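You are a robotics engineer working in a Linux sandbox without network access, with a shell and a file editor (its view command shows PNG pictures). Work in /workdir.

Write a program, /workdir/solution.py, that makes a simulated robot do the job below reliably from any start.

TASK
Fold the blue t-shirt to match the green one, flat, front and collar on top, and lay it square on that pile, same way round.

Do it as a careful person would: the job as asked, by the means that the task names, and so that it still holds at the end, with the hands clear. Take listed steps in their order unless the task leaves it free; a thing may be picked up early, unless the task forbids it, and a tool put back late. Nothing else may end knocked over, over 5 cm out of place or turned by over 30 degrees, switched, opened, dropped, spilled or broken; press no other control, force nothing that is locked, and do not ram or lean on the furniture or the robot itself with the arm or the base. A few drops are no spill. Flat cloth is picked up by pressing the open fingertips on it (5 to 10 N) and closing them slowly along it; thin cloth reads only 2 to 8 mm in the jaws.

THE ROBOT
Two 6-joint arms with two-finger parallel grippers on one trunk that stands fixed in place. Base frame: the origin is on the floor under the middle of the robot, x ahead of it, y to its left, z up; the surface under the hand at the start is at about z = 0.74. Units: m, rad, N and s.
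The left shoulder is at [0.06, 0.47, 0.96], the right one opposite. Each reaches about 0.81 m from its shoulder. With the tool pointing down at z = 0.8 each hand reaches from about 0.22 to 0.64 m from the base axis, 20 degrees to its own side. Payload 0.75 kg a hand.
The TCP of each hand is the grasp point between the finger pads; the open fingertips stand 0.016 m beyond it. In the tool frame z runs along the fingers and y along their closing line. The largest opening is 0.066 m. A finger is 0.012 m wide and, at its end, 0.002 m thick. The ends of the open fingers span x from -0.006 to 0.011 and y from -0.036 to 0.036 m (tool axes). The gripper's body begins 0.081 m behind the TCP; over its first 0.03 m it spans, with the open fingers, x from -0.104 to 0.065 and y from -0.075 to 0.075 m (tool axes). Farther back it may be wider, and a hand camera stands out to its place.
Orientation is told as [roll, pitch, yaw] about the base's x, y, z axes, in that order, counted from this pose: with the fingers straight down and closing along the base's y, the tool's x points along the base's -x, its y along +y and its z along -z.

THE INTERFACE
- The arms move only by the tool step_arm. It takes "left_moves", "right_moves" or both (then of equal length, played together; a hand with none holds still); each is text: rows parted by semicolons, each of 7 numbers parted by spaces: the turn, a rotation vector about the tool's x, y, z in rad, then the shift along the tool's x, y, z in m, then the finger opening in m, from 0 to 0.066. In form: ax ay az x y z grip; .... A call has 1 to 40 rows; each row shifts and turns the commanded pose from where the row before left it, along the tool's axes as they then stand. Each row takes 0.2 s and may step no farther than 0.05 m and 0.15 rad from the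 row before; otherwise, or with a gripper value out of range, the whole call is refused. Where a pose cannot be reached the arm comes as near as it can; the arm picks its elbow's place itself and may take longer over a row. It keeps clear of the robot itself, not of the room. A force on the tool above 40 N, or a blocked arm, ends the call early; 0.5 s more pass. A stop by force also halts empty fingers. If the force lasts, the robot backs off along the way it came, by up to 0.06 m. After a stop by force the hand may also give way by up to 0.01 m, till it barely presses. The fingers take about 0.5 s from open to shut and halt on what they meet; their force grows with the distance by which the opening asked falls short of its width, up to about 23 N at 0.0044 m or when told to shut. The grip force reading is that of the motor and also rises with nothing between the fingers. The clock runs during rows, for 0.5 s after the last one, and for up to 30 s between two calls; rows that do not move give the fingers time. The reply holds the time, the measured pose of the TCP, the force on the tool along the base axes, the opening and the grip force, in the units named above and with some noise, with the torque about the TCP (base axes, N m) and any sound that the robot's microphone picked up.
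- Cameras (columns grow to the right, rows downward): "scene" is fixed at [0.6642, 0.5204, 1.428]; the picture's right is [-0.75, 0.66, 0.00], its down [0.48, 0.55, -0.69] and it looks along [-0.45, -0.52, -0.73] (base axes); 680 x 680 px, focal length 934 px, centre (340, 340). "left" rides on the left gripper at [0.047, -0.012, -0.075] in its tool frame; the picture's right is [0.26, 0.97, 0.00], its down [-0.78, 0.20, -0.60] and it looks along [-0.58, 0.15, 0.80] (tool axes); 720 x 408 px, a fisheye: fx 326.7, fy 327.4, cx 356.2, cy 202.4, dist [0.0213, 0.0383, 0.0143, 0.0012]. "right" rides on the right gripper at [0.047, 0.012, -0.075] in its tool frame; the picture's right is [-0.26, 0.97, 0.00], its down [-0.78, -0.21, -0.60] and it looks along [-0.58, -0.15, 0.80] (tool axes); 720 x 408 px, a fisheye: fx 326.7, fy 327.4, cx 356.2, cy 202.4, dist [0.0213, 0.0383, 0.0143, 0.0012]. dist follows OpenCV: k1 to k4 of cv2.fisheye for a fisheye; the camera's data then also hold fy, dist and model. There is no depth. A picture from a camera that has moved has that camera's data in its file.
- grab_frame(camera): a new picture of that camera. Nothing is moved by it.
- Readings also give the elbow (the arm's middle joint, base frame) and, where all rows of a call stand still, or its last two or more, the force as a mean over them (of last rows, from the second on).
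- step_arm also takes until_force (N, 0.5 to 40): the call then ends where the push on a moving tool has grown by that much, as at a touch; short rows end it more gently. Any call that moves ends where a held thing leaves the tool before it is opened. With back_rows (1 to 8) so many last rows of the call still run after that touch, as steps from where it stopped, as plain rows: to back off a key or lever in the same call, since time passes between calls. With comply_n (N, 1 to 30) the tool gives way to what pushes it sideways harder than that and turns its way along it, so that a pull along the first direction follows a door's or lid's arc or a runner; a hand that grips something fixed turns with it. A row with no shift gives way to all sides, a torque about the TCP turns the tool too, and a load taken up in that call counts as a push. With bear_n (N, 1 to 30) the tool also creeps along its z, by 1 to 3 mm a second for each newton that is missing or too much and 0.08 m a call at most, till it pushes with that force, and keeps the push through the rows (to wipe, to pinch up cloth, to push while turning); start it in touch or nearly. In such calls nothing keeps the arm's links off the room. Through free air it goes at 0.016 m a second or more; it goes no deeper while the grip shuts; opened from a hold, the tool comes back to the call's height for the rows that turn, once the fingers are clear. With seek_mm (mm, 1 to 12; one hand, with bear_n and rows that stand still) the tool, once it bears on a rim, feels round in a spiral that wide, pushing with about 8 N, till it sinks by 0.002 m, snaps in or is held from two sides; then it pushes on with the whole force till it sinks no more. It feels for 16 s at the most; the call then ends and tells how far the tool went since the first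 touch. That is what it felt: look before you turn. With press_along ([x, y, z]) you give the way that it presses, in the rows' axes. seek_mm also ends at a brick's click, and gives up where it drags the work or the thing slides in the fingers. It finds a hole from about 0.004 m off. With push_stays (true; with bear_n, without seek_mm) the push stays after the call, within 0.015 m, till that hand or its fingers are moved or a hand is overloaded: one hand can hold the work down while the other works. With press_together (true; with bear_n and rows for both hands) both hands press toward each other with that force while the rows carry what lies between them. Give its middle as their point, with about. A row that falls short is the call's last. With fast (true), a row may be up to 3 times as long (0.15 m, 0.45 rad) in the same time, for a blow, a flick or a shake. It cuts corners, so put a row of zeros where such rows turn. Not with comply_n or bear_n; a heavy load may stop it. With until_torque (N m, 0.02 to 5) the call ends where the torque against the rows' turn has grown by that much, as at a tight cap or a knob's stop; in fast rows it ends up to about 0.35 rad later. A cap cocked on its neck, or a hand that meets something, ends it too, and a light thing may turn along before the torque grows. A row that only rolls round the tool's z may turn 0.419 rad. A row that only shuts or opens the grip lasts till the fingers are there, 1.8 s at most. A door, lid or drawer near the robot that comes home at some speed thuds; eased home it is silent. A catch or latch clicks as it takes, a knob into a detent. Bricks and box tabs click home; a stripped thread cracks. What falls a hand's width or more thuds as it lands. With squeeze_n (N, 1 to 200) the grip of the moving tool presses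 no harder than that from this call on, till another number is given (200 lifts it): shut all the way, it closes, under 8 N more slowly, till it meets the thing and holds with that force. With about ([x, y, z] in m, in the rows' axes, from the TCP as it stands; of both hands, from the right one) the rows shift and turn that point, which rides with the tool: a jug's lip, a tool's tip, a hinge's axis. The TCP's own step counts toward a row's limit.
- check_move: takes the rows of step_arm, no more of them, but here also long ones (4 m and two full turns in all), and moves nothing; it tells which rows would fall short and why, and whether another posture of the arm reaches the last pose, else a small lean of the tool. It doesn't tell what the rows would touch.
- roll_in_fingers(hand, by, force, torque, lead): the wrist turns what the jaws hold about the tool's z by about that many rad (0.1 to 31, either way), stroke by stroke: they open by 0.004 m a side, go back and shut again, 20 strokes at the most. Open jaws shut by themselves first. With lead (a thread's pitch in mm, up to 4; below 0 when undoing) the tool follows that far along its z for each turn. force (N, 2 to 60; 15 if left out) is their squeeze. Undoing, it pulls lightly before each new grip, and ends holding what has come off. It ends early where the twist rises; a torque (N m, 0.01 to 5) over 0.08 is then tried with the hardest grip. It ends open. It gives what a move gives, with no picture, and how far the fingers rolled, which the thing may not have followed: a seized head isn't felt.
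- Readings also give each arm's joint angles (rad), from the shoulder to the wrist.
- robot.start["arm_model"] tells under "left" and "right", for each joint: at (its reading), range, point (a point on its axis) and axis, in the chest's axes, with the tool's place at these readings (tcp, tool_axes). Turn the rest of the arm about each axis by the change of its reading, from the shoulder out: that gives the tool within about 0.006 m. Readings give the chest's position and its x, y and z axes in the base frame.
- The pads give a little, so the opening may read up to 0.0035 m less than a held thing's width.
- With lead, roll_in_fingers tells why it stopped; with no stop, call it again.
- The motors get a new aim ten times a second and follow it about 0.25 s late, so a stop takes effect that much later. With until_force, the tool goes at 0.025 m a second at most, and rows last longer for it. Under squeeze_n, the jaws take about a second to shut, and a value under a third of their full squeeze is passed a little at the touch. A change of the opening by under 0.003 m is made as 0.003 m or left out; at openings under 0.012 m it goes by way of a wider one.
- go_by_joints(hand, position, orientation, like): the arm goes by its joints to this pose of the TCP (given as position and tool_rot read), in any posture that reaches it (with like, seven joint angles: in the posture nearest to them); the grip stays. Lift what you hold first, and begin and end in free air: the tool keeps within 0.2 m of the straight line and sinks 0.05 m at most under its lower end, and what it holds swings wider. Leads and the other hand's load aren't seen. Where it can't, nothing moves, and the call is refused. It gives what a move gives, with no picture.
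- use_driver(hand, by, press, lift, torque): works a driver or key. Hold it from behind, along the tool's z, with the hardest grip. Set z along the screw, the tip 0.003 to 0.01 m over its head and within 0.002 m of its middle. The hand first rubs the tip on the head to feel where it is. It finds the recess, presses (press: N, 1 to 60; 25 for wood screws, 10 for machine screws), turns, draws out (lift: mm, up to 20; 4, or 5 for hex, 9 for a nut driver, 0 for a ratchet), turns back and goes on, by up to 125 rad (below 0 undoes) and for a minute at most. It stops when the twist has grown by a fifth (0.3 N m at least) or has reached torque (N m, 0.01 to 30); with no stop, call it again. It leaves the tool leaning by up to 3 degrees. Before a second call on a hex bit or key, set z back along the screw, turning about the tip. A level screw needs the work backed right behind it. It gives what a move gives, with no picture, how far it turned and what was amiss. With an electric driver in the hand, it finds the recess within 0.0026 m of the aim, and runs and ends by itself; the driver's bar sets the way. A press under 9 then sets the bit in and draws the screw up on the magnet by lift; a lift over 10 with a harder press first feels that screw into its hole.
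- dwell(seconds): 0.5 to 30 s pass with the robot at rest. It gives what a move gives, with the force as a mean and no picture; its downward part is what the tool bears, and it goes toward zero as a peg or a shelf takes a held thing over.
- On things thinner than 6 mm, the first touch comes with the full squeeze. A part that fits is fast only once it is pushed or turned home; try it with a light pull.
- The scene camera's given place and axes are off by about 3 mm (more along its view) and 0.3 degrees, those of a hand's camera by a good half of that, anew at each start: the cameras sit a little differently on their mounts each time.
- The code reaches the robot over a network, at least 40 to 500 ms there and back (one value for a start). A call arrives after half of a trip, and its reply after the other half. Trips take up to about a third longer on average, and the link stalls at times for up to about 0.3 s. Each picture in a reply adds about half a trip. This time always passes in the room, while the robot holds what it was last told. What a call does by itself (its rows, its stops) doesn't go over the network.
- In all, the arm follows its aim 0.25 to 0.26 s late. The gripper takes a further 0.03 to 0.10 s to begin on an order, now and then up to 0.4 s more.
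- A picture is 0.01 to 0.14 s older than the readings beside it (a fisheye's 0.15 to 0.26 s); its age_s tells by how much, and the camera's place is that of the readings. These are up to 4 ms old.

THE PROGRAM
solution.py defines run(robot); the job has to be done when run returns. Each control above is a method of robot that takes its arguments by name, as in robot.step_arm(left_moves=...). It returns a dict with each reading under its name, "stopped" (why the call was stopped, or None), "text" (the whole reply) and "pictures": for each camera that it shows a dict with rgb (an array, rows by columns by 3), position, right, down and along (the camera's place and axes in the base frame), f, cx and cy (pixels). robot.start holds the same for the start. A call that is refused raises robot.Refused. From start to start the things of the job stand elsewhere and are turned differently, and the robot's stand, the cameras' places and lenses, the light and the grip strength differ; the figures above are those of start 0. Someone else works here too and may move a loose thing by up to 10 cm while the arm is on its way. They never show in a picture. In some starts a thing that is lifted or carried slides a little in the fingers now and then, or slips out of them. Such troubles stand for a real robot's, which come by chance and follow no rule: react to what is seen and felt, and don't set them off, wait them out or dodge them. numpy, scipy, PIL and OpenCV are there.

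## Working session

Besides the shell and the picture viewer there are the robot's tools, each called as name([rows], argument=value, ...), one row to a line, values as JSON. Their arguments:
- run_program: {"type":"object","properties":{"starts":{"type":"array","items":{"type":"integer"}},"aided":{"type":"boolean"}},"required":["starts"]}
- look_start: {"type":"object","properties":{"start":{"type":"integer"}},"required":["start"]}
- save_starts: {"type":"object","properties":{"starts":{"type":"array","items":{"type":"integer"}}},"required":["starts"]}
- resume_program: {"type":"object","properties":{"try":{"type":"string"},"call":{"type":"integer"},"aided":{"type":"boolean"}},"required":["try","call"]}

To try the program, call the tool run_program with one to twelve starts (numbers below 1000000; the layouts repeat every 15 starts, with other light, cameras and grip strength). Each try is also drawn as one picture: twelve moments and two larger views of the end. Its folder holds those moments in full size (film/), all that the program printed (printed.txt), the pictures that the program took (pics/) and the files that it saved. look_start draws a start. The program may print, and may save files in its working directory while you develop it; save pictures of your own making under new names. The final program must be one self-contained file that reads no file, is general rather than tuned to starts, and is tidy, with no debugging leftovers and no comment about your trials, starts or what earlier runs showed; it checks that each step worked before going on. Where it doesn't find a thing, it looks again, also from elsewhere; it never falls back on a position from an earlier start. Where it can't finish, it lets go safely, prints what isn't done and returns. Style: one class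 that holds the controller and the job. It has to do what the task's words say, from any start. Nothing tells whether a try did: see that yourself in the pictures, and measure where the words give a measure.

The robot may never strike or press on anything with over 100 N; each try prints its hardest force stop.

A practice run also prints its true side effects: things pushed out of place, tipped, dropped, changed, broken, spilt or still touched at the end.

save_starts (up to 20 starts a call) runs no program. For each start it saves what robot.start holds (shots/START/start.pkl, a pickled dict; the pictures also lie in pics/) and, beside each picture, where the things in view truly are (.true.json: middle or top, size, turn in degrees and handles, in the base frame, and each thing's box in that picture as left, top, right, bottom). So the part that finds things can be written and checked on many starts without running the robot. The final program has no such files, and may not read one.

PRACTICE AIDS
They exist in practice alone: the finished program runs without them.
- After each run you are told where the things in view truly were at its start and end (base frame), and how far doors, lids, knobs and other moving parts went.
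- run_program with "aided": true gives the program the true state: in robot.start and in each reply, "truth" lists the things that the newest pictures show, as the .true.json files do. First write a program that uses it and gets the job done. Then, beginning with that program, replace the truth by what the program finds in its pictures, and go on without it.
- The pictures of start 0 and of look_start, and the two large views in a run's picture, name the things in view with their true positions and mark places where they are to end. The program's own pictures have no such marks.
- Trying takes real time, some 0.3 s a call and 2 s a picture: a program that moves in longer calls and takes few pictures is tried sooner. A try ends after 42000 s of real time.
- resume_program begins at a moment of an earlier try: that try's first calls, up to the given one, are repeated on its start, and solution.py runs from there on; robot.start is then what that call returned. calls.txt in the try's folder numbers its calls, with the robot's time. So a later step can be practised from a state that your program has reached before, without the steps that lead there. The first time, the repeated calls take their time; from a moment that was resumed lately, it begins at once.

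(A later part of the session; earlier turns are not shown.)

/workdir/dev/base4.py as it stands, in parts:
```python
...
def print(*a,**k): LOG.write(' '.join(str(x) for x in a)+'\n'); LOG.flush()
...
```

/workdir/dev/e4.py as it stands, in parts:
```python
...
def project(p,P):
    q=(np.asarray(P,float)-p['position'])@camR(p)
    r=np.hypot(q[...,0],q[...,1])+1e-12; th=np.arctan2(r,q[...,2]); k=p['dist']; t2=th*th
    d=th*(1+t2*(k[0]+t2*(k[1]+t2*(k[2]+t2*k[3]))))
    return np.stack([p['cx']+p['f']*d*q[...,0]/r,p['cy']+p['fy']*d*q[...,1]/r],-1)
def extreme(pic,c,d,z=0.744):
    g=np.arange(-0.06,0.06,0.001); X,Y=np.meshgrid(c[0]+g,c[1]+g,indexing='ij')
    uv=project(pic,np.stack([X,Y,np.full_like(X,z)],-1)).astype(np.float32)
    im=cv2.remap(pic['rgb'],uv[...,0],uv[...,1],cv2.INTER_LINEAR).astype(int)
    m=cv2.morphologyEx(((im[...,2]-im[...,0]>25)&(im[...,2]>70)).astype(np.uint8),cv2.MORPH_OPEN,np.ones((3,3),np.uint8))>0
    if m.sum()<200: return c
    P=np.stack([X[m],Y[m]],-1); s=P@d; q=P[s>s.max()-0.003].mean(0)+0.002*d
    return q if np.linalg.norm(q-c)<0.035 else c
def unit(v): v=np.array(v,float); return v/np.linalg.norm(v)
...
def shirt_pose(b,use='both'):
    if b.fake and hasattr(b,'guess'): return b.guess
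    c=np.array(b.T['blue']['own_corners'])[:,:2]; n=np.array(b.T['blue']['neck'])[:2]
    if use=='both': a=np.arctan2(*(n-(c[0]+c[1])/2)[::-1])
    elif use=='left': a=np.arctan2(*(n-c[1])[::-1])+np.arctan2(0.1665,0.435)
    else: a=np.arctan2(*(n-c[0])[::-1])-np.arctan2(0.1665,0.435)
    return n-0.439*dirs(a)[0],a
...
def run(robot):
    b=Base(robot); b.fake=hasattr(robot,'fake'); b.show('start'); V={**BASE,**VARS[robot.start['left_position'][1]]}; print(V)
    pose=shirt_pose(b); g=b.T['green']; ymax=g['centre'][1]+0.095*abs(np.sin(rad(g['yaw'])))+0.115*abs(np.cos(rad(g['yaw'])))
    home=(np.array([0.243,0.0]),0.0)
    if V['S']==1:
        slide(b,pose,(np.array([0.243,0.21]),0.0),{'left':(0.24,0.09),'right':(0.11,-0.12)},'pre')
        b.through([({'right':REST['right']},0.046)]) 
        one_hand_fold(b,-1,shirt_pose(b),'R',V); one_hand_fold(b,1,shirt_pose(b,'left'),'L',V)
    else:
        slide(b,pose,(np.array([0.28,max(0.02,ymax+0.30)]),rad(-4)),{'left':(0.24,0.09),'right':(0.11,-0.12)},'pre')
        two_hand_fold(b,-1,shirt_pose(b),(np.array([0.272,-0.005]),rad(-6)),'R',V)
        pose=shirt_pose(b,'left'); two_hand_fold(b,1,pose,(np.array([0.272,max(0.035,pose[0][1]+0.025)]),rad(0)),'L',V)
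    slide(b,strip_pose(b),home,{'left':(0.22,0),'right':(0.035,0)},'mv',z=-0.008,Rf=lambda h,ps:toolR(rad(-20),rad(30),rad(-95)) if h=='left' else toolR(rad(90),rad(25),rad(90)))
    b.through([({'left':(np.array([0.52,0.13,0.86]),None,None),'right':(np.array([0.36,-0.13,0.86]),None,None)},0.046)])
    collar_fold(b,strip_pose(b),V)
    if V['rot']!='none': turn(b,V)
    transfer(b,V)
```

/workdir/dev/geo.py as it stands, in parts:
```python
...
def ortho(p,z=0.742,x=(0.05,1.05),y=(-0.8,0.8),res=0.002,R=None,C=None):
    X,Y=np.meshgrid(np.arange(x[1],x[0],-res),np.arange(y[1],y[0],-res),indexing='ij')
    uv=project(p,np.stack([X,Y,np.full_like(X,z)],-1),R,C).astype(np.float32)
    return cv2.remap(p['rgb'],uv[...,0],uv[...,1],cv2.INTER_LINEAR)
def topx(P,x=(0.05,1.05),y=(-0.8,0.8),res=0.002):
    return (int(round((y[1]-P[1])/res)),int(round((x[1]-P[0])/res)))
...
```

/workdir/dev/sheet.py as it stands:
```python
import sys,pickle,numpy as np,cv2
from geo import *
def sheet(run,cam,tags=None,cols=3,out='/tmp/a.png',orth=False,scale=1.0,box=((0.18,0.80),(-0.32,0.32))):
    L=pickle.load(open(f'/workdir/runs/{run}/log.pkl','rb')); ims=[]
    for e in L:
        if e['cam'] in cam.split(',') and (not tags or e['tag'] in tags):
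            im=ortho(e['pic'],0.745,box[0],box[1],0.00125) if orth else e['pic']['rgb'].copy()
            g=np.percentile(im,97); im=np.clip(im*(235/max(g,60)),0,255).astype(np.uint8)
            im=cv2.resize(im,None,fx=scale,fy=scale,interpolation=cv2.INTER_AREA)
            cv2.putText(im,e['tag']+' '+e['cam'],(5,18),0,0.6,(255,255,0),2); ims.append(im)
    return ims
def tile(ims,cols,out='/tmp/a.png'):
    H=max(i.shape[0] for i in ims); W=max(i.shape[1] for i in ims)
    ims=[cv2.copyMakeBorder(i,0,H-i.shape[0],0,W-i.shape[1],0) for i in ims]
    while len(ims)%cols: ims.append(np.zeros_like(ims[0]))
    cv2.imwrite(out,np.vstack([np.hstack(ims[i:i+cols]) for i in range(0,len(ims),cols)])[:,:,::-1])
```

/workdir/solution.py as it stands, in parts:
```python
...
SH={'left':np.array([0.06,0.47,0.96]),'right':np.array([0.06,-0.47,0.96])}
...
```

run_program(starts=[12,27,3,18,21,0,4,8,9,10,11,13], aided=true)

```text
start 12: the program ran to its end; ended at 126 s after 105 calls; force stops 0; side effects: none; picture: runs/006_start12/film.png
truly, at the start (base frame, m): blue t-shirt middle [0.502, 0.112, 0.742], its own corners (two of the hem, then the upper outer ends) [[0.288, -0.075, 0.742], [0.256, 0.256, 0.742], [0.591, 0.374, 0.742], [0.641, -0.128, 0.743]], the middle of its top edge [0.704, 0.132, 0.742], 100% lying open; folded green t-shirt middle [0.514, -0.313, 0.771], turned -92.0 degrees; folded red t-shirt middle [0.513, -0.324, 0.75], turned -95.0 degrees
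truly, at the end (base frame, m): blue t-shirt middle [0.522, -0.254, 0.779], its own corners (two of the hem, then the upper outer ends) [[0.334, -0.208, 0.742], [0.579, -0.051, 0.742], [0.662, -0.183, 0.753], [0.561, -0.251, 0.788]], the middle of its top edge [0.527, -0.273, 0.814], 47% lying open; folded green t-shirt middle [0.513, -0.324, 0.771], turned -94.0 degrees; folded red t-shirt middle [0.511, -0.335, 0.75], turned -96.0 degrees

start 27: the program ran to its end; ended at 136 s after 123 calls; force stops 0; side effects: none; picture: runs/006_start27/film.png
truly, at the start (base frame, m): blue t-shirt middle [0.502, 0.113, 0.742], its own corners (two of the hem, then the upper outer ends) [[0.288, -0.075, 0.742], [0.256, 0.256, 0.742], [0.591, 0.374, 0.742], [0.641, -0.128, 0.743]], the middle of its top edge [0.704, 0.132, 0.742], 100% lying open; folded green t-shirt middle [0.514, -0.313, 0.771], turned -92.0 degrees; folded red t-shirt middle [0.513, -0.324, 0.75], turned -95.0 degrees
truly, at the end (base frame, m): blue t-shirt middle [0.561, -0.319, 0.782], its own corners (two of the hem, then the upper outer ends) [[0.653, -0.304, 0.756], [0.643, -0.356, 0.757], [0.603, -0.283, 0.765], [0.565, -0.365, 0.795]], the middle of its top edge [0.64, -0.38, 0.761], 24% lying open; folded green t-shirt middle [0.474, -0.347, 0.771], turned -116.0 degrees; folded red t-shirt middle [0.486, -0.34, 0.75], turned -106.0 degrees

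start 3: the program ran to its end; ended at 122 s after 112 calls; force stops 0; side effects: none; picture: runs/006_start3/film.png
truly, at the start (base frame, m): blue t-shirt middle [0.435, 0.184, 0.742], its own corners (two of the hem, then the upper outer ends) [[0.193, 0.033, 0.742], [0.215, 0.365, 0.742], [0.566, 0.428, 0.743], [0.533, -0.076, 0.743]], the middle of its top edge [0.637, 0.17, 0.742], 100% lying open; folded green t-shirt middle [0.457, -0.265, 0.771], turned -112.0 degrees; folded red t-shirt middle [0.451, -0.268, 0.75], turned -115.0 degrees
truly, at the end (base frame, m): blue t-shirt middle [0.46, -0.242, 0.791], its own corners (two of the hem, then the upper outer ends) [[0.359, -0.118, 0.742], [0.589, -0.208, 0.754], [0.503, -0.3, 0.782], [0.49, -0.286, 0.791]], the middle of its top edge [0.495, -0.269, 0.824], 29% lying open; folded green t-shirt middle [0.44, -0.3, 0.771], turned -117.0 degrees; folded red t-shirt middle [0.443, -0.284, 0.75], turned -117.0 degrees

start 18: the program ran to its end; ended at 115 s after 116 calls; force stops 0; side effects: none; picture: runs/006_start18/film.png
truly, at the start (base frame, m): blue t-shirt middle [0.435, 0.184, 0.742], its own corners (two of the hem, then the upper outer ends) [[0.193, 0.033, 0.742], [0.215, 0.365, 0.742], [0.566, 0.428, 0.743], [0.533, -0.076, 0.743]], the middle of its top edge [0.637, 0.17, 0.742], 100% lying open; folded green t-shirt middle [0.457, -0.265, 0.771], turned -112.0 degrees; folded red t-shirt middle [0.451, -0.268, 0.75], turned -115.0 degrees
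truly, at the end (base frame, m): blue t-shirt middle [0.485, -0.231, 0.778], its own corners (two of the hem, then the upper outer ends) [[0.373, -0.099, 0.745], [0.555, -0.135, 0.744], [0.625, -0.121, 0.741], [0.446, -0.204, 0.783]], the middle of its top edge [0.553, -0.359, 0.768], 42% lying open; folded green t-shirt middle [0.44, -0.289, 0.771], turned -122.0 degrees; folded red t-shirt middle [0.44, -0.282, 0.75], turned -120.0 degrees

start 21: the program ran to its end; ended at 113 s after 105 calls; force stops 0; side effects: none; picture: runs/006_start21/film.png
truly, at the start (base frame, m): blue t-shirt middle [0.441, 0.127, 0.742], its own corners (two of the hem, then the upper outer ends) [[0.216, -0.048, 0.742], [0.203, 0.284, 0.742], [0.546, 0.384, 0.743], [0.566, -0.12, 0.743]], the middle of its top edge [0.644, 0.135, 0.742], 100% lying open; folded green t-shirt middle [0.468, -0.355, 0.771], turned -76.0 degrees; folded red t-shirt middle [0.47, -0.357, 0.75], turned -79.0 degrees
truly, at the end (base frame, m): blue t-shirt middle [0.426, 0.104, 0.753], its own corners (two of the hem, then the upper outer ends) [[0.462, -0.064, 0.759], [0.231, 0.033, 0.742], [0.395, 0.279, 0.742], [0.391, 0.13, 0.782]], the middle of its top edge [0.475, 0.104, 0.773], 45% lying open; folded green t-shirt middle [0.468, -0.355, 0.771], turned -76.0 degrees; folded red t-shirt middle [0.47, -0.357, 0.75], turned -79.0 degrees

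start 0: the program ran to its end; ended at 112 s after 112 calls; force stops 0; side effects: none; picture: runs/006_start0/film.png
truly, at the start (base frame, m): blue t-shirt middle [0.522, 0.172, 0.742], its own corners (two of the hem, then the upper outer ends) [[0.268, 0.043, 0.742], [0.319, 0.372, 0.742], [0.675, 0.403, 0.743], [0.596, -0.095, 0.743]], the middle of its top edge [0.722, 0.141, 0.742], 100% lying open; folded green t-shirt middle [0.499, -0.256, 0.771], turned -83.0 degrees; folded red t-shirt middle [0.501, -0.26, 0.75], turned -85.0 degrees
truly, at the end (base frame, m): blue t-shirt middle [0.497, -0.187, 0.777], its own corners (two of the hem, then the upper outer ends) [[0.306, -0.239, 0.742], [0.447, -0.012, 0.746], [0.581, -0.014, 0.742], [0.547, -0.155, 0.806]], the middle of its top edge [0.582, -0.168, 0.784], 48% lying open; folded green t-shirt middle [0.499, -0.256, 0.771], turned -83.0 degrees; folded red t-shirt middle [0.501, -0.26, 0.75], turned -85.0 degrees

start 4: the program ran to its end; ended at 142 s after 94 calls; force stops 0; side effects: none; picture: runs/006_start4/film.png
truly, at the start (base frame, m): blue t-shirt middle [0.481, 0.144, 0.742], its own corners (two of the hem, then the upper outer ends) [[0.291, -0.069, 0.742], [0.219, 0.256, 0.742], [0.538, 0.416, 0.743], [0.648, -0.077, 0.743]], the middle of its top edge [0.679, 0.188, 0.742], 100% lying open; folded green t-shirt middle [0.378, -0.325, 0.771], turned -99.0 degrees; folded red t-shirt middle [0.375, -0.339, 0.75], turned -101.0 degrees
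truly, at the end (base frame, m): blue t-shirt middle [0.384, -0.212, 0.769], its own corners (two of the hem, then the upper outer ends) [[0.198, -0.147, 0.742], [0.456, 0.014, 0.742], [0.538, -0.23, 0.741], [0.478, -0.256, 0.798]], the middle of its top edge [0.378, -0.35, 0.783], 51% lying open; folded green t-shirt middle [0.368, -0.341, 0.771], turned -98.0 degrees; folded red t-shirt middle [0.374, -0.34, 0.75], turned -102.0 degrees

start 8: the program ran to its end; ended at 120 s after 105 calls; force stops 0; side effects: none; picture: runs/006_start8/film.png
truly, at the start (base frame, m): blue t-shirt middle [0.516, 0.193, 0.742], its own corners (two of the hem, then the upper outer ends) [[0.298, 0.01, 0.742], [0.273, 0.342, 0.742], [0.612, 0.453, 0.743], [0.65, -0.05, 0.743]], the middle of its top edge [0.718, 0.209, 0.742], 100% lying open; folded green t-shirt middle [0.4, -0.335, 0.771], turned -88.0 degrees; folded red t-shirt middle [0.4, -0.342, 0.75], turned -90.0 degrees
truly, at the end (base frame, m): blue t-shirt middle [0.422, -0.312, 0.781], its own corners (two of the hem, then the upper outer ends) [[0.349, -0.149, 0.751], [0.423, -0.127, 0.76], [0.358, -0.424, 0.815], [0.46, -0.422, 0.795]], the middle of its top edge [0.505, -0.363, 0.783], 33% lying open; folded green t-shirt middle [0.38, -0.372, 0.771], turned -122.0 degrees; folded red t-shirt middle [0.381, -0.364, 0.75], turned -104.0 degrees

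start 9: the program ran to its end; ended at 100 s after 94 calls; force stops 0; side effects: none; picture: runs/006_start9/film.png
truly, at the start (base frame, m): blue t-shirt middle [0.513, 0.174, 0.742], its own corners (two of the hem, then the upper outer ends) [[0.281, 0.008, 0.742], [0.282, 0.341, 0.742], [0.628, 0.426, 0.743], [0.627, -0.079, 0.743]], the middle of its top edge [0.716, 0.174, 0.742], 100% lying open; folded green t-shirt middle [0.441, -0.314, 0.771], turned -87.0 degrees
truly, at the end (base frame, m): blue t-shirt middle [0.446, -0.276, 0.788], its own corners (two of the hem, then the upper outer ends) [[0.49, -0.134, 0.742], [0.507, -0.295, 0.797], [0.538, -0.197, 0.754], [0.487, -0.189, 0.762]], the middle of its top edge [0.493, -0.333, 0.794], 28% lying open; folded green t-shirt middle [0.44, -0.362, 0.771], turned -78.0 degrees

start 10: the program ran to its end; ended at 104 s after 105 calls; force stops 0; side effects: none; picture: runs/006_start10/film.png
truly, at the start (base frame, m): blue t-shirt middle [0.453, 0.169, 0.742], its own corners (two of the hem, then the upper outer ends) [[0.184, 0.075, 0.742], [0.278, 0.395, 0.742], [0.635, 0.379, 0.743], [0.491, -0.105, 0.743]], the middle of its top edge [0.647, 0.112, 0.742], 100% lying open; folded green t-shirt middle [0.421, -0.257, 0.771], turned -89.0 degrees; folded red t-shirt middle [0.42, -0.266, 0.75], turned -92.0 degrees
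truly, at the end (base frame, m): blue t-shirt middle [0.497, 0.082, 0.748], its own corners (two of the hem, then the upper outer ends) [[0.308, 0.149, 0.742], [0.632, 0.173, 0.742], [0.722, 0.083, 0.767], [0.418, 0.069, 0.763]], the middle of its top edge [0.531, 0.155, 0.757], 44% lying open; folded green t-shirt middle [0.421, -0.257, 0.771], turned -89.0 degrees; folded red t-shirt middle [0.42, -0.266, 0.75], turned -92.0 degrees

start 11: the program ran to its end; ended at 134 s after 116 calls; force stops 0; side effects: none; picture: runs/006_start11/film.png
truly, at the start (base frame, m): blue t-shirt middle [0.481, 0.118, 0.742], its own corners (two of the hem, then the upper outer ends) [[0.224, -0.006, 0.742], [0.282, 0.322, 0.742], [0.638, 0.347, 0.743], [0.551, -0.15, 0.743]], the middle of its top edge [0.681, 0.083, 0.742], 100% lying open; folded green t-shirt middle [0.454, -0.301, 0.771], turned -109.0 degrees; folded red t-shirt middle [0.449, -0.306, 0.75], turned -112.0 degrees
truly, at the end (base frame, m): blue t-shirt middle [0.479, -0.237, 0.775], its own corners (two of the hem, then the upper outer ends) [[0.406, -0.126, 0.755], [0.51, -0.096, 0.75], [0.583, -0.111, 0.741], [0.457, -0.224, 0.753]], the middle of its top edge [0.576, -0.352, 0.778], 38% lying open; folded green t-shirt middle [0.437, -0.335, 0.771], turned -116.0 degrees; folded red t-shirt middle [0.44, -0.321, 0.75], turned -115.0 degrees

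start 13: the program ran to its end; ended at 142 s after 105 calls; force stops 0; side effects: none; picture: runs/006_start13/film.png
truly, at the start (base frame, m): blue t-shirt middle [0.467, 0.211, 0.742], its own corners (two of the hem, then the upper outer ends) [[0.217, 0.075, 0.742], [0.258, 0.405, 0.742], [0.612, 0.447, 0.743], [0.55, -0.053, 0.743]], the middle of its top edge [0.668, 0.186, 0.742], 100% lying open; folded green t-shirt middle [0.394, -0.259, 0.771], turned -84.0 degrees; folded red t-shirt middle [0.396, -0.264, 0.75], turned -87.0 degrees
truly, at the end (base frame, m): blue t-shirt middle [0.461, 0.065, 0.748], its own corners (two of the hem, then the upper outer ends) [[0.227, 0.036, 0.742], [0.43, 0.254, 0.743], [0.577, 0.23, 0.742], [0.562, 0.064, 0.756]], the middle of its top edge [0.612, -0.029, 0.742], 60% lying open; folded green t-shirt middle [0.394, -0.259, 0.771], turned -84.0 degrees; folded red t-shirt middle [0.396, -0.264, 0.75], turned -87.0 degrees
```

```bash
cd /workdir/dev; rm -f /tmp/a.png; cat > st.py <<'E'
from sheet import *
import sys
def stage(run,tag,cam='left',c=None,half=(0.28,0.2),px=250):
    L=pickle.load(open(f'/workdir/runs/{run}/log.pkl','rb')) if run not in CACHE else CACHE[run]; CACHE.clear(); CACHE[run]=L
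    es=[e for e in L if e['tag']==tag and e['cam']==cam]
    res=2*half[0]/px
    if not es: return np.zeros((px,int(2*half[1]/res),3),np.uint8)
    e=es[-1]
    if c is None:
        b=[o for x in L if x['tag']==tag for o in x['read'].get('truth') or [] if 'blue' in o['name']]; c=b[0]['centre'] if b else (0.45,0)
    im=ortho(e['pic'],0.75,(c[0]-half[0],c[0]+half[0]),(c[1]-half[1],c[1]+half[1]),res)
    im=np.clip(im*(235/max(60,np.percentile(im,97))),0,255).astype(np.uint8)
    cv2.putText(im,run.split('start')[1]+' '+tag,(3,13),0,0.45,(255,0,0),1); return im
CACHE={}
E
python3 -c "
from st import *
S=[12,27,3,18,21,0,4,8,9,10,11,13]; R={}
for s in S:
    for t in ['Rlook','Llook','Clook','Wlook']: R[t,s]=stage(f'006_start{s}',t,half=(0.28,0.17),px=240)
tile([R[t,s] for t in ['Rlook','Llook','Clook','Wlook'] for s in S],12)
"; for r in 12 27 3 18 21 0 4 8 9 10 11 13; do echo $r $(grep -E '^(R|L|C|T)shut' ../runs/006_start$r/log.txt | sed 's/.* o=//; s/ g=.*//') $(grep -c SHORT ../runs/006_start$r/log.txt) $(grep offset ../runs/006_start$r/log.txt | sed 's/.*\[/[/' | tr -d '. ' | tr '\n' ' '); done
```

```text
12 0.0021 0.0 0.0032 0.0 0.0036 0 [00] [00] [00] [00] [00]
27 0.0018 0.0022 0.0027 0.0022 0.004 0.003 0.002 0 [00] [00] [00] [00] [00] [00] [00]
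3 0.0043 0.0 0.0026 0.0 0.0053 0 [00] [00] [00] [00] [00]
18 0.0 0.0016 0.0 0.0043 0.0 0.0 0.0066 0 [00] [00] [00] [00] [00] [00] [00]
21 0.0042 0.0 0.0034 0.0 0.0 0 [00] [00] [00] [00] [00]
0 0.0032 0.0 0.0 0.0 0.0035 0 [00] [00] [00] [00] [00]
4 0.0034 0.0 0.0038 0.0 0.0048 0 [00] [00] [00] [00] [00]
8 0.0014 0.002 0.0031 0.0027 0.0065 0.0 0.0043 0 [00] [00] [00] [00] [00] [00] [00]
9 0.0 0.0 0.002 0.0022 0.0064 0 [00] [00] [00] [00] [00]
10 0.0 0.0 0.0031 0.0029 0.0 0 [00] [00] [00] [00] [00]
11 0.0 0.0019 0.0 0.0027 0.0 0.0 0.0061 0 [00] [00] [00] [00] [00] [00] [00]
13 0.004 0.0 0.0018 0.0 0.0 0 [00] [00] [00] [00] [00]
```

View /tmp/a.png

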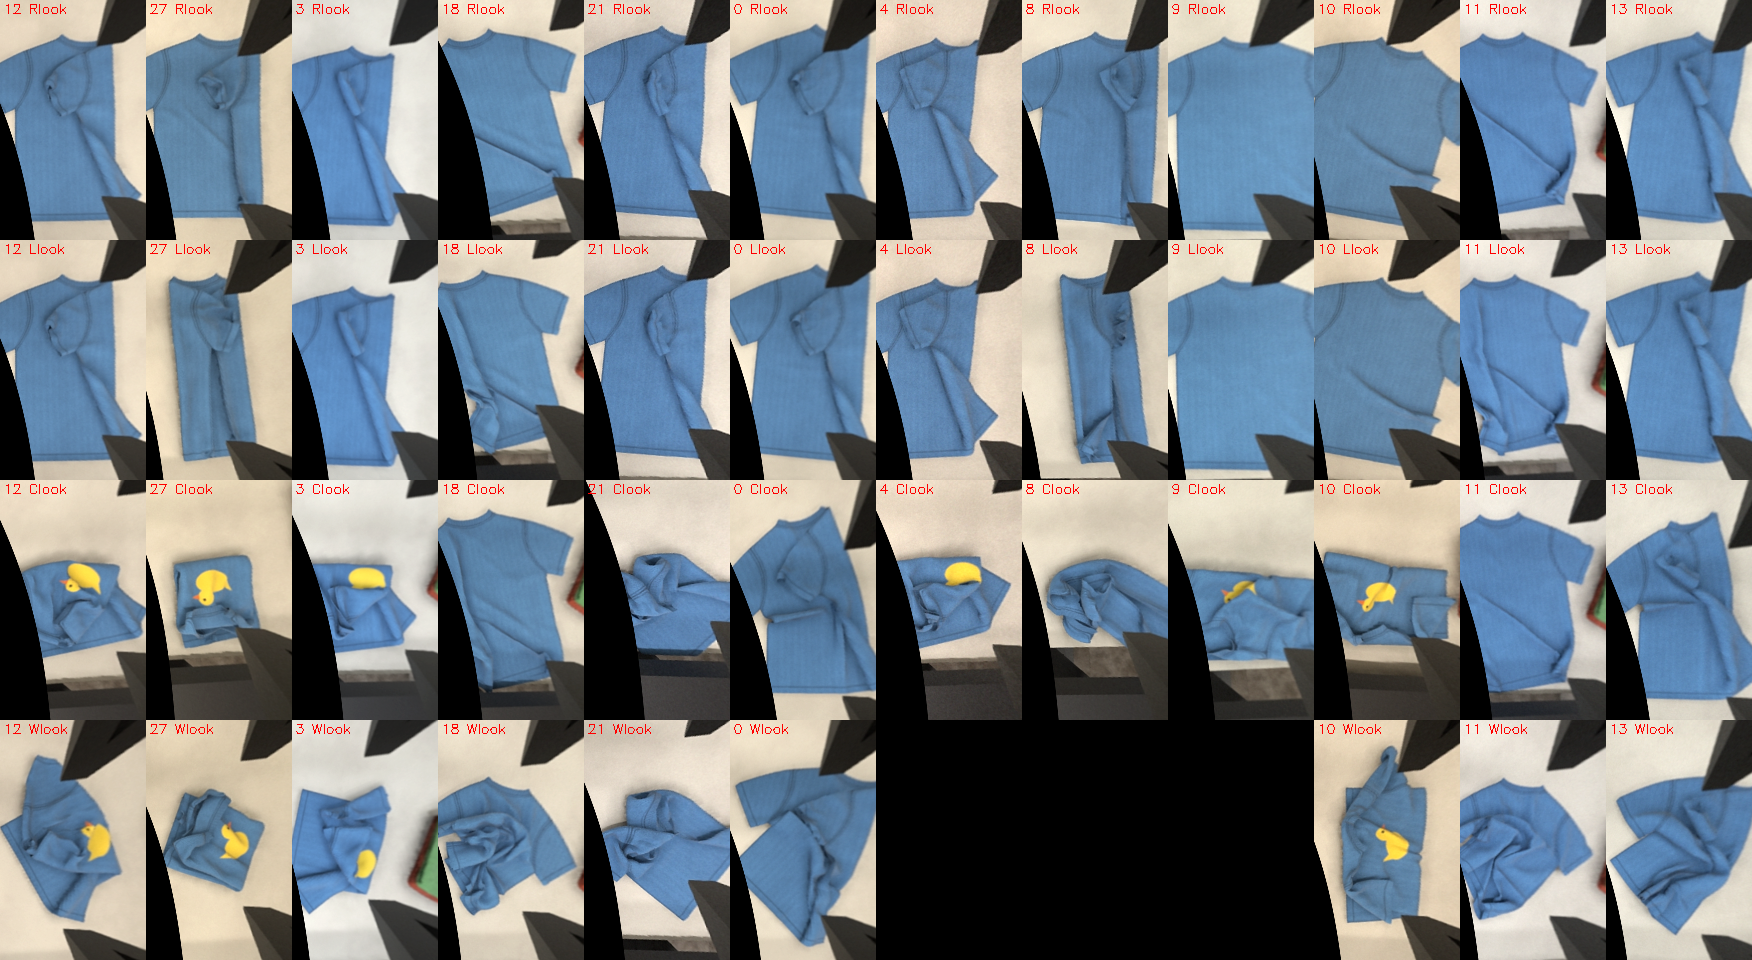

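```bash
cd /workdir/dev; rm -f /tmp/a.png; python3 -c "
from sheet import *
run='006_start27'
L=pickle.load(open(f'/workdir/runs/{run}/log.pkl','rb'))
def crop(tag,P,half=130):
    e=[e for e in L if e['tag']==tag and e['cam']=='scene'][0]; c=project(e['pic'],P)
    im=cv2.getRectSubPix(e['pic']['rgb'],(2*half,2*half),(float(c[0]),float(c[1])))
    im=np.clip(im*(235/np.percentile(im,97)),0,255).astype(np.uint8)
    im=cv2.resize(im,(360,360),interpolation=cv2.INTER_CUBIC); cv2.putText(im,tag,(5,18),0,0.6,(255,255,0),2); return im
ims=[crop('Llook',[0.5,0.03,0.75],170),crop('Cshut',[0.55,0,0.77],170),crop('Ctop',[0.43,0,0.79],150),crop('Cdown',[0.35,0,0.79]),crop('Clook',[0.35,0,0.76]),crop('W00',[0.35,0,0.78]),crop('W02',[0.43,0,0.76]),crop('Wlook',[0.5,0.03,0.76]),crop('Tshut',[0.5,0,0.77]),crop('Tedge',[0.52,-0.15,0.79],150)]
for t in ['Tedge','Tmid','Tdown','Tend']:
    e=[e for e in L if e['tag']==t and e['cam']=='left'][0]; im=e['pic']['rgb'][:240,240:480][::-1,::-1]; im=cv2.resize(im,(360,360),interpolation=cv2.INTER_CUBIC); cv2.putText(im,t,(5,18),0,0.6,(255,255,0),2); ims.append(im)
tile(ims,5)
for e in L:
    if e['cam']=='left' and e['tag'][0] in 'TW':
        print(e['tag'],[(o['name'].split()[-2],o['centre'],o.get('yaw'),o.get('top_z')) for o in e['read']['truth']])
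"; grep -E '^(W|T|C)' ../runs/006_start27/log.txt | grep -v offset | cut -c1-150
```

```text
W02 [('blue', [0.421, 0.041, 0.754], None, 0.796), ('green', [0.514, -0.313, 0.771], -92.0, None), ('red', [0.513, -0.324, 0.75], -95.0, None)]
W12 [('blue', [0.507, 0.06, 0.753], None, 0.8), ('green', [0.514, -0.313, 0.771], -92.0, None), ('red', [0.513, -0.324, 0.75], -95.0, None)]
Wlook [('blue', [0.507, 0.06, 0.753], None, 0.8), ('green', [0.514, -0.313, 0.771], -92.0, None), ('red', [0.513, -0.324, 0.75], -95.0, None)]
Tedge [('blue', [0.625, -0.221, 0.765], None, 0.821), ('green', [0.507, -0.333, 0.771], -105.0, None), ('red', [0.51, -0.331, 0.75], -97.0, None)]
Tmid [('blue', [0.617, -0.274, 0.772], None, 0.826), ('green', [0.495, -0.343, 0.771], -111.0, None), ('red', [0.503, -0.339, 0.75], -101.0, None)]
Tdown [('blue', [0.559, -0.32, 0.783], None, 0.812), ('green', [0.474, -0.347, 0.771], -116.0, None), ('red', [0.486, -0.34, 0.75], -106.0, None)]
Tend [('blue', [0.561, -0.319, 0.782], None, 0.816), ('green', [0.474, -0.347, 0.771], -116.0, None), ('red', [0.486, -0.34, 0.75], -106.0, None)]
Cpress   t=67.3 w=1784 l tip=[0.649, 0.071, 0.747] err=[5, -2, 17] rerr=[-0.9, -0.9, 0.3] F=[-7.7, 4.8, 8.8] o=0.046 g=0.1 
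Cpress   t=67.3 w=1784 r tip=[0.646, -0.069, 0.742] err=[1, 4, 12] rerr=[1.0, -0.3, -0.3] F=[-7.9, -5.0, 7.1] o=0.0455 g=0.1 
Cshut    t=73.7 w=2231 l tip=[0.648, 0.066, 0.747] err=[3, -7, 17] rerr=[-1.2, -1.4, -0.2] F=[-2.4, 0.19, 7.55] o=0.004 g=11.3 
Cshut    t=73.7 w=2231 r tip=[0.644, -0.065, 0.742] err=[0, 8, 12] rerr=[1.4, -0.5, 0.3] F=[-2.41, -0.55, 5.82] o=0.003 g=31.4 
Ctop     t=77.6 w=2507 l tip=[0.454, 0.066, 0.823] err=[1, -1, -14] rerr=[0.6, 0.8, 0.1] F=[4.7, -5.1, -3.0] o=0.004 g=11.6 
Ctop     t=77.6 w=2507 r tip=[0.453, -0.066, 0.823] err=[0, 1, -14] rerr=[-0.3, 0.9, -0.3] F=[4.1, 4.7, -2.9] o=0.0027 g=32.3 
Cdown    t=81.0 w=2706 l tip=[0.272, 0.065, 0.776] err=[4, -2, 1] rerr=[-0.3, -0.6, -0.3] F=[1.6, -3.0, -0.1] o=0.0037 g=10.9 
Cdown    t=81.0 w=2706 r tip=[0.268, -0.064, 0.778] err=[0, 3, 3] rerr=[0.4, -0.1, 0.3] F=[1.7, 2.5, -0.2] o=0.003 g=32.2 
Clook    t=86.1 w=2949 l tip=[0.378, 0.211, 1.091] err=[-2, 1, 1] rerr=[-0.7, -0.6, -0.1] F=[-5.1, 3.4, -3.7] o=0.0658 g=0.0 
Clook    t=86.1 w=2949 r tip=[0.357, -0.252, 0.992] err=[-3, -2, -8] rerr=[0.1, 0.7, 0.7] F=[-0.6, 0.3, -2.3] o=0.0658 g=0.0 
W00      t=91.4 w=3006 l tip=[0.321, 0.057, 0.747] err=[3, -2, 9] rerr=[-0.8, -1.0, 0.2] F=[-1.6, 3.5, 7.9] o=0.0 g=24.9 
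W00      t=91.4 w=3006 r tip=[0.37, -0.059, 0.748] err=[2, 0, 10] rerr=[0.8, -0.3, -0.2] F=[-1.5, -2.4, 5.4] o=0.0 g=25.5 
W01      t=94.2 w=3193 l tip=[0.475, 0.063, 0.749] err=[-1, -5, 7] rerr=[-0.6, -0.7, 0.3] F=[-7.4, 5.8, 4.5] o=0.0 g=24.3 
W01      t=94.2 w=3193 r tip=[0.406, -0.038, 0.748] err=[0, 1, 6] rerr=[0.6, 0.1, -0.1] F=[-3.3, -5.0, 1.6] o=0.0 g=25.1 
W10      t=99.4 w=3335 l tip=[0.419, 0.07, 0.75] err=[3, -3, 12] rerr=[-0.9, -0.8, 0.1] F=[-2.0, 3.0, 7.5] o=0.0 g=24.9 
W10      t=99.4 w=3335 r tip=[0.464, -0.042, 0.746] err=[-2, 2, 8] rerr=[0.3, 0.3, -0.1] F=[-4.4, -4.2, 3.5] o=0.0 g=25.3 
W11      t=102.2 w=3467 l tip=[0.534, 0.075, 0.753] err=[-1, -9, 11] rerr=[-0.6, -0.5, -0.3] F=[-8.5, 4.5, 7.9] o=0.0 g=25.4 
W11      t=102.2 w=3467 r tip=[0.466, -0.026, 0.741] err=[1, -2, -1] rerr=[0.0, 0.4, -0.1] F=[-1.0, -2.5, 2.2] o=0.0 g=25.4 
Wlook    t=107.9 w=3554 l tip=[0.485, 0.236, 1.073] err=[5, -4, -17] rerr=[0.5, 1.7, 0.1] F=[1.4, -0.6, -2.1] o=0.066 g=0.1 
Wlook    t=107.9 w=3554 r tip=[0.359, -0.25, 0.996] err=[-1, 0, -4] rerr=[0.1, 0.7, -0.1] F=[3.4, 3.9, 0.2] o=0.0658 g=0.1 
Tpress   t=115.1 w=3618 r tip=[0.555, -0.048, 0.748] err=[3, 4, 14] rerr=[1.2, -0.4, -0.1] F=[-3.7, -4.5, 8.1] o=0.0498 g=0.0 
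Tshut    t=116.7 w=3683 r tip=[0.555, -0.046, 0.748] err=[3, 5, 14] rerr=[1.1, -0.5, -0.0] F=[-5.64, -3.74, 6.64] o=0.002 g=31.5 
Tedge    t=121.7 w=3867 r tip=[0.613, -0.314, 0.818] err=[-4, 6, -22] rerr=[0.7, 1.7, 0.4] F=[8.8, 2.6, -2.5] o=0.002 g=31.7 
Tdown    t=128.7 w=4070 r tip=[0.463, -0.364, 0.795] err=[1, 5, -4] rerr=[1.3, 0.4, 0.3] F=[5.2, -0.2, 2.9] o=0.002 g=32.6 
Tend     t=135.3 w=4224 r tip=[0.507, -0.454, 1.013] err=[-2, -1, -7] rerr=[1.3, 0.6, -0.8] F=[-4.2, 0.0, -1.9] o=0.066 g=0.1 
```

View /tmp/a.png

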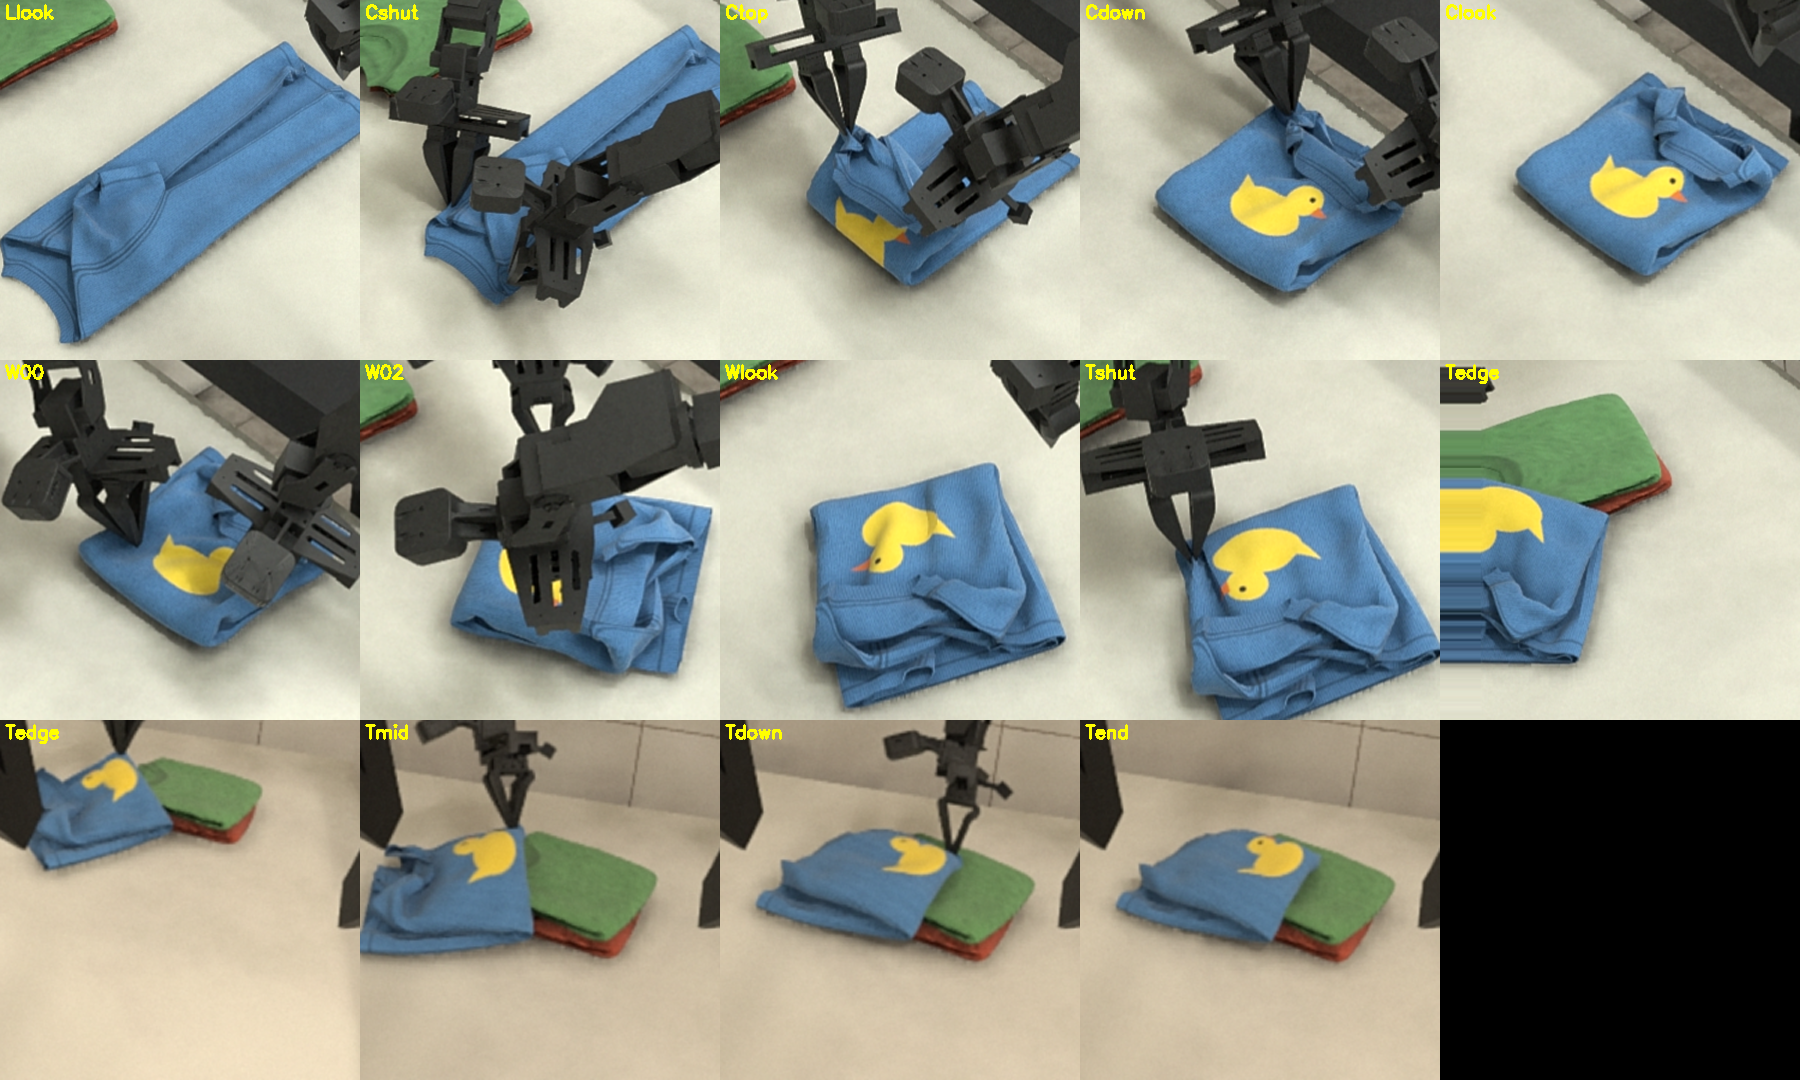

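```bash
cd /workdir/dev; rm -f /tmp/a.png; cat > hv.py <<'E'
import sys; sys.path.insert(0,'/workdir')
from sheet import *
import builtins, solution as S
ims=[]
for r,tags in [(27,'RLC'),(8,'RLC'),(18,'R'),(11,'R')]:
    L=pickle.load(open(f'/workdir/runs/006_start{r}/log.pkl','rb'))
    for e in L:
        if e['tag'][1:]=='hover' and e['tag'][0] in tags:
            h=e['cam']; b=[o for o in e['read']['truth'] if 'blue' in o['name']][0]; p=np.array(e['last'][h+'_position'])
            cs=np.array(b['corners'] if e['tag'][0]=='C' else b['own_corners'])[:,:2]; c=cs[np.argmin(np.linalg.norm(cs-p[:2],axis=1))]
            sg=np.sign(c[1]-b['centre'][1]); d=S.unit([0.45,0.89*sg]) if e['tag'][0]=='C' else S.unit([-1,sg]) if c[0]<0.4 else S.unit([0.27,0.96*sg])
            q=S.extreme(e['pic'],c,d); box=((p[0]-0.1,p[0]+0.1),(p[1]-0.1,p[1]+0.1)); res=0.0008
            im=ortho(e['pic'],0.744,*box,res); im=np.clip(im*(235/np.percentile(im,97)),0,255).astype(np.uint8)
            cv2.circle(im,topx(c,*box,res),4,(255,0,0),1); cv2.circle(im,topx(q,*box,res),3,(0,255,0),-1); cv2.drawMarker(im,topx(p,*box,res),(255,255,0),0,8)
            cv2.putText(im,f"{r}{e['tag'][0]} {h} {np.round((q-c)*1000)}",(3,13),0,0.45,(255,0,0),1); ims.append(im)
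tile(ims,6)
E
python3 hv.py
```

```text
(no output)
```

View /tmp/a.png

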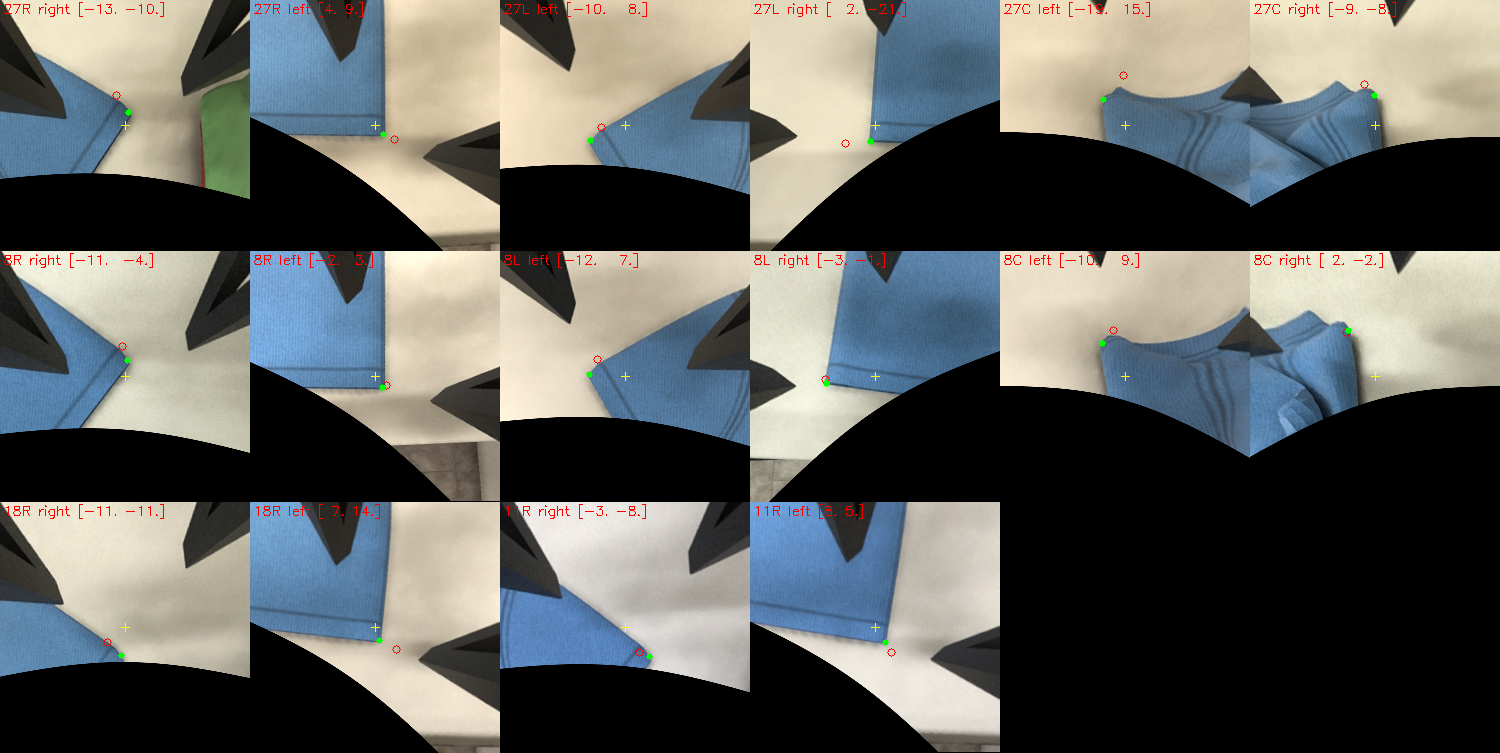

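```bash
cd /workdir/dev; cat > hv2.py <<'E'
import sys; sys.path.insert(0,'/workdir')
from sheet import *
import solution as S
def corner(pic,c,z=0.743):
    # intersection of the two straight cloth edges near c
    g=np.arange(-0.06,0.06,0.001); X,Y=np.meshgrid(c[0]+g,c[1]+g,indexing='ij')
    uv=project(pic,np.stack([X,Y,np.full_like(X,z)],-1)).astype(np.float32)
    return cv2.remap(pic['rgb'],uv[...,0],uv[...,1],cv2.INTER_LINEAR)
for r in [27,8,18,11,12,3,21,0,4,9,10,13]:
    L=pickle.load(open(f'/workdir/runs/006_start{r}/log.pkl','rb')); D={(e['tag'],e['cam']):e for e in L}
    for t in 'RL':
        for h in ('left','right'):
            if (t+'hover',h) not in D: continue
            out=[]
            for k in ('hover','press'):
                e=D[t+k,h]; b=[o for o in e['read']['truth'] if 'blue' in o['name']]
                if not b: break
                b=b[0]; p=np.array(e['last'][h+'_position']); cs=np.array(b['own_corners'])[:,:2]; c=cs[np.argmin(np.linalg.norm(cs-p[:2],axis=1))]
                sg=np.sign(c[1]-b['centre'][1]); d=S.unit([-1,sg]) if c[0]<0.4 else S.unit([0.27,0.96*sg])
                out.append((S.extreme(e['pic'],c,d)-c,p,e['pic'].get('age_s')))
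            if len(out)==2 and out[0][0].any() and out[1][0].any():
                rd=S.unit(p[:2]-S.SH[h][:2]); dd=(out[1][0]-out[0][0])*1000
                print(r,t,h,'hem' if c[0]<0.4 else 'slv','hover',np.round(out[0][0]*1000),'press',np.round(out[1][0]*1000),'diff radial/side',round(dd@rd),round(dd@[-rd[1],rd[0]]),'z',out[0][1][2],out[1][1][2],out[0][2])
E
python3 hv2.py
```

```text
27 R left hem hover [4. 9.] press [ 4. 10.] diff radial/side -1 0 z 0.8049 0.7582 0.216
27 R right slv hover [-13. -10.] press [-10.  -8.] diff radial/side 4 0 z 0.8034 0.7576 0.194
27 L left slv hover [-10.   8.] press [-10.   8.] diff radial/side 0 0 z 0.805 0.7588 0.224
27 L right hem hover [  2. -21.] press [  2. -23.] diff radial/side -2 -1 z 0.8071 0.7543 0.178
8 R left hem hover [-2.  3.] press [2. 7.] diff radial/side -2 5 z 0.8049 0.7576 0.227
8 R right slv hover [-11.  -4.] press [-8.  0.] diff radial/side 4 2 z 0.8031 0.7592 0.215
8 L left slv hover [-12.   7.] press [-12.   9.] diff radial/side -1 2 z 0.8008 0.7601 0.232
8 L right hem hover [-3. -1.] press [ 0. -2.] diff radial/side 1 -3 z 0.8094 0.7597 0.228
18 R left hem hover [ 7. 14.] press [ 5. 12.] diff radial/side 0 -2 z 0.8048 0.757 0.21
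18 R right slv hover [-11. -11.] press [-11. -10.] diff radial/side 0 1 z 0.8059 0.7576 0.233
11 R left hem hover [8. 5.] press [4. 2.] diff radial/side 0 -5 z 0.8085 0.7583 0.18
11 R right slv hover [-3. -8.] press [-5. -5.] diff radial/side 0 3 z 0.8088 0.7587 0.162
11 L right hem hover [32. 12.] press [ 1. 10.] diff radial/side -13 28 z 0.8086 0.7608 0.17
12 R left slv hover [-13.   2.] press [-13.   4.] diff radial/side -1 1 z 0.799 0.7571 0.227
12 L left slv hover [-9.  8.] press [-6.  8.] diff radial/side 3 0 z 0.8061 0.7568 0.24
3 R left slv hover [-12.   3.] press [-22.   5.] diff radial/side -9 -6 z 0.7961 0.7578 0.18
3 L left slv hover [-15.  11.] press [-13.   7.] diff radial/side 2 -3 z 0.8089 0.757 0.182
21 R left slv hover [-11. -10.] press [ -3. -10.] diff radial/side 5 6 z 0.7978 0.7623 0.188
21 L left slv hover [-9.  8.] press [-9.  7.] diff radial/side 0 0 z 0.8072 0.7556 0.185
0 R left slv hover [-20.   4.] press [-16.  10.] diff radial/side -2 7 z 0.7962 0.7579 0.236
4 R left slv hover [-13. -16.] press [-15. -19.] diff radial/side 0 -4 z 0.7921 0.7611 0.227
4 L left slv hover [-9.  8.] press [-9.  3.] diff radial/side 0 -5 z 0.8061 0.7571 0.255
9 R left slv hover [-21.  16.] press [-15.  19.] diff radial/side 3 6 z 0.7951 0.7563 0.216
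9 L left slv hover [-13.   7.] press [-7. 10.] diff radial/side 6 3 z 0.8063 0.7566 0.236
13 R left slv hover [-6. -3.] press [-9.  8.] diff radial/side -9 6 z 0.7916 0.7588 0.187
13 L left slv hover [-7.  4.] press [-8.  6.] diff radial/side 0 2 z 0.8084 0.7564 0.195
```

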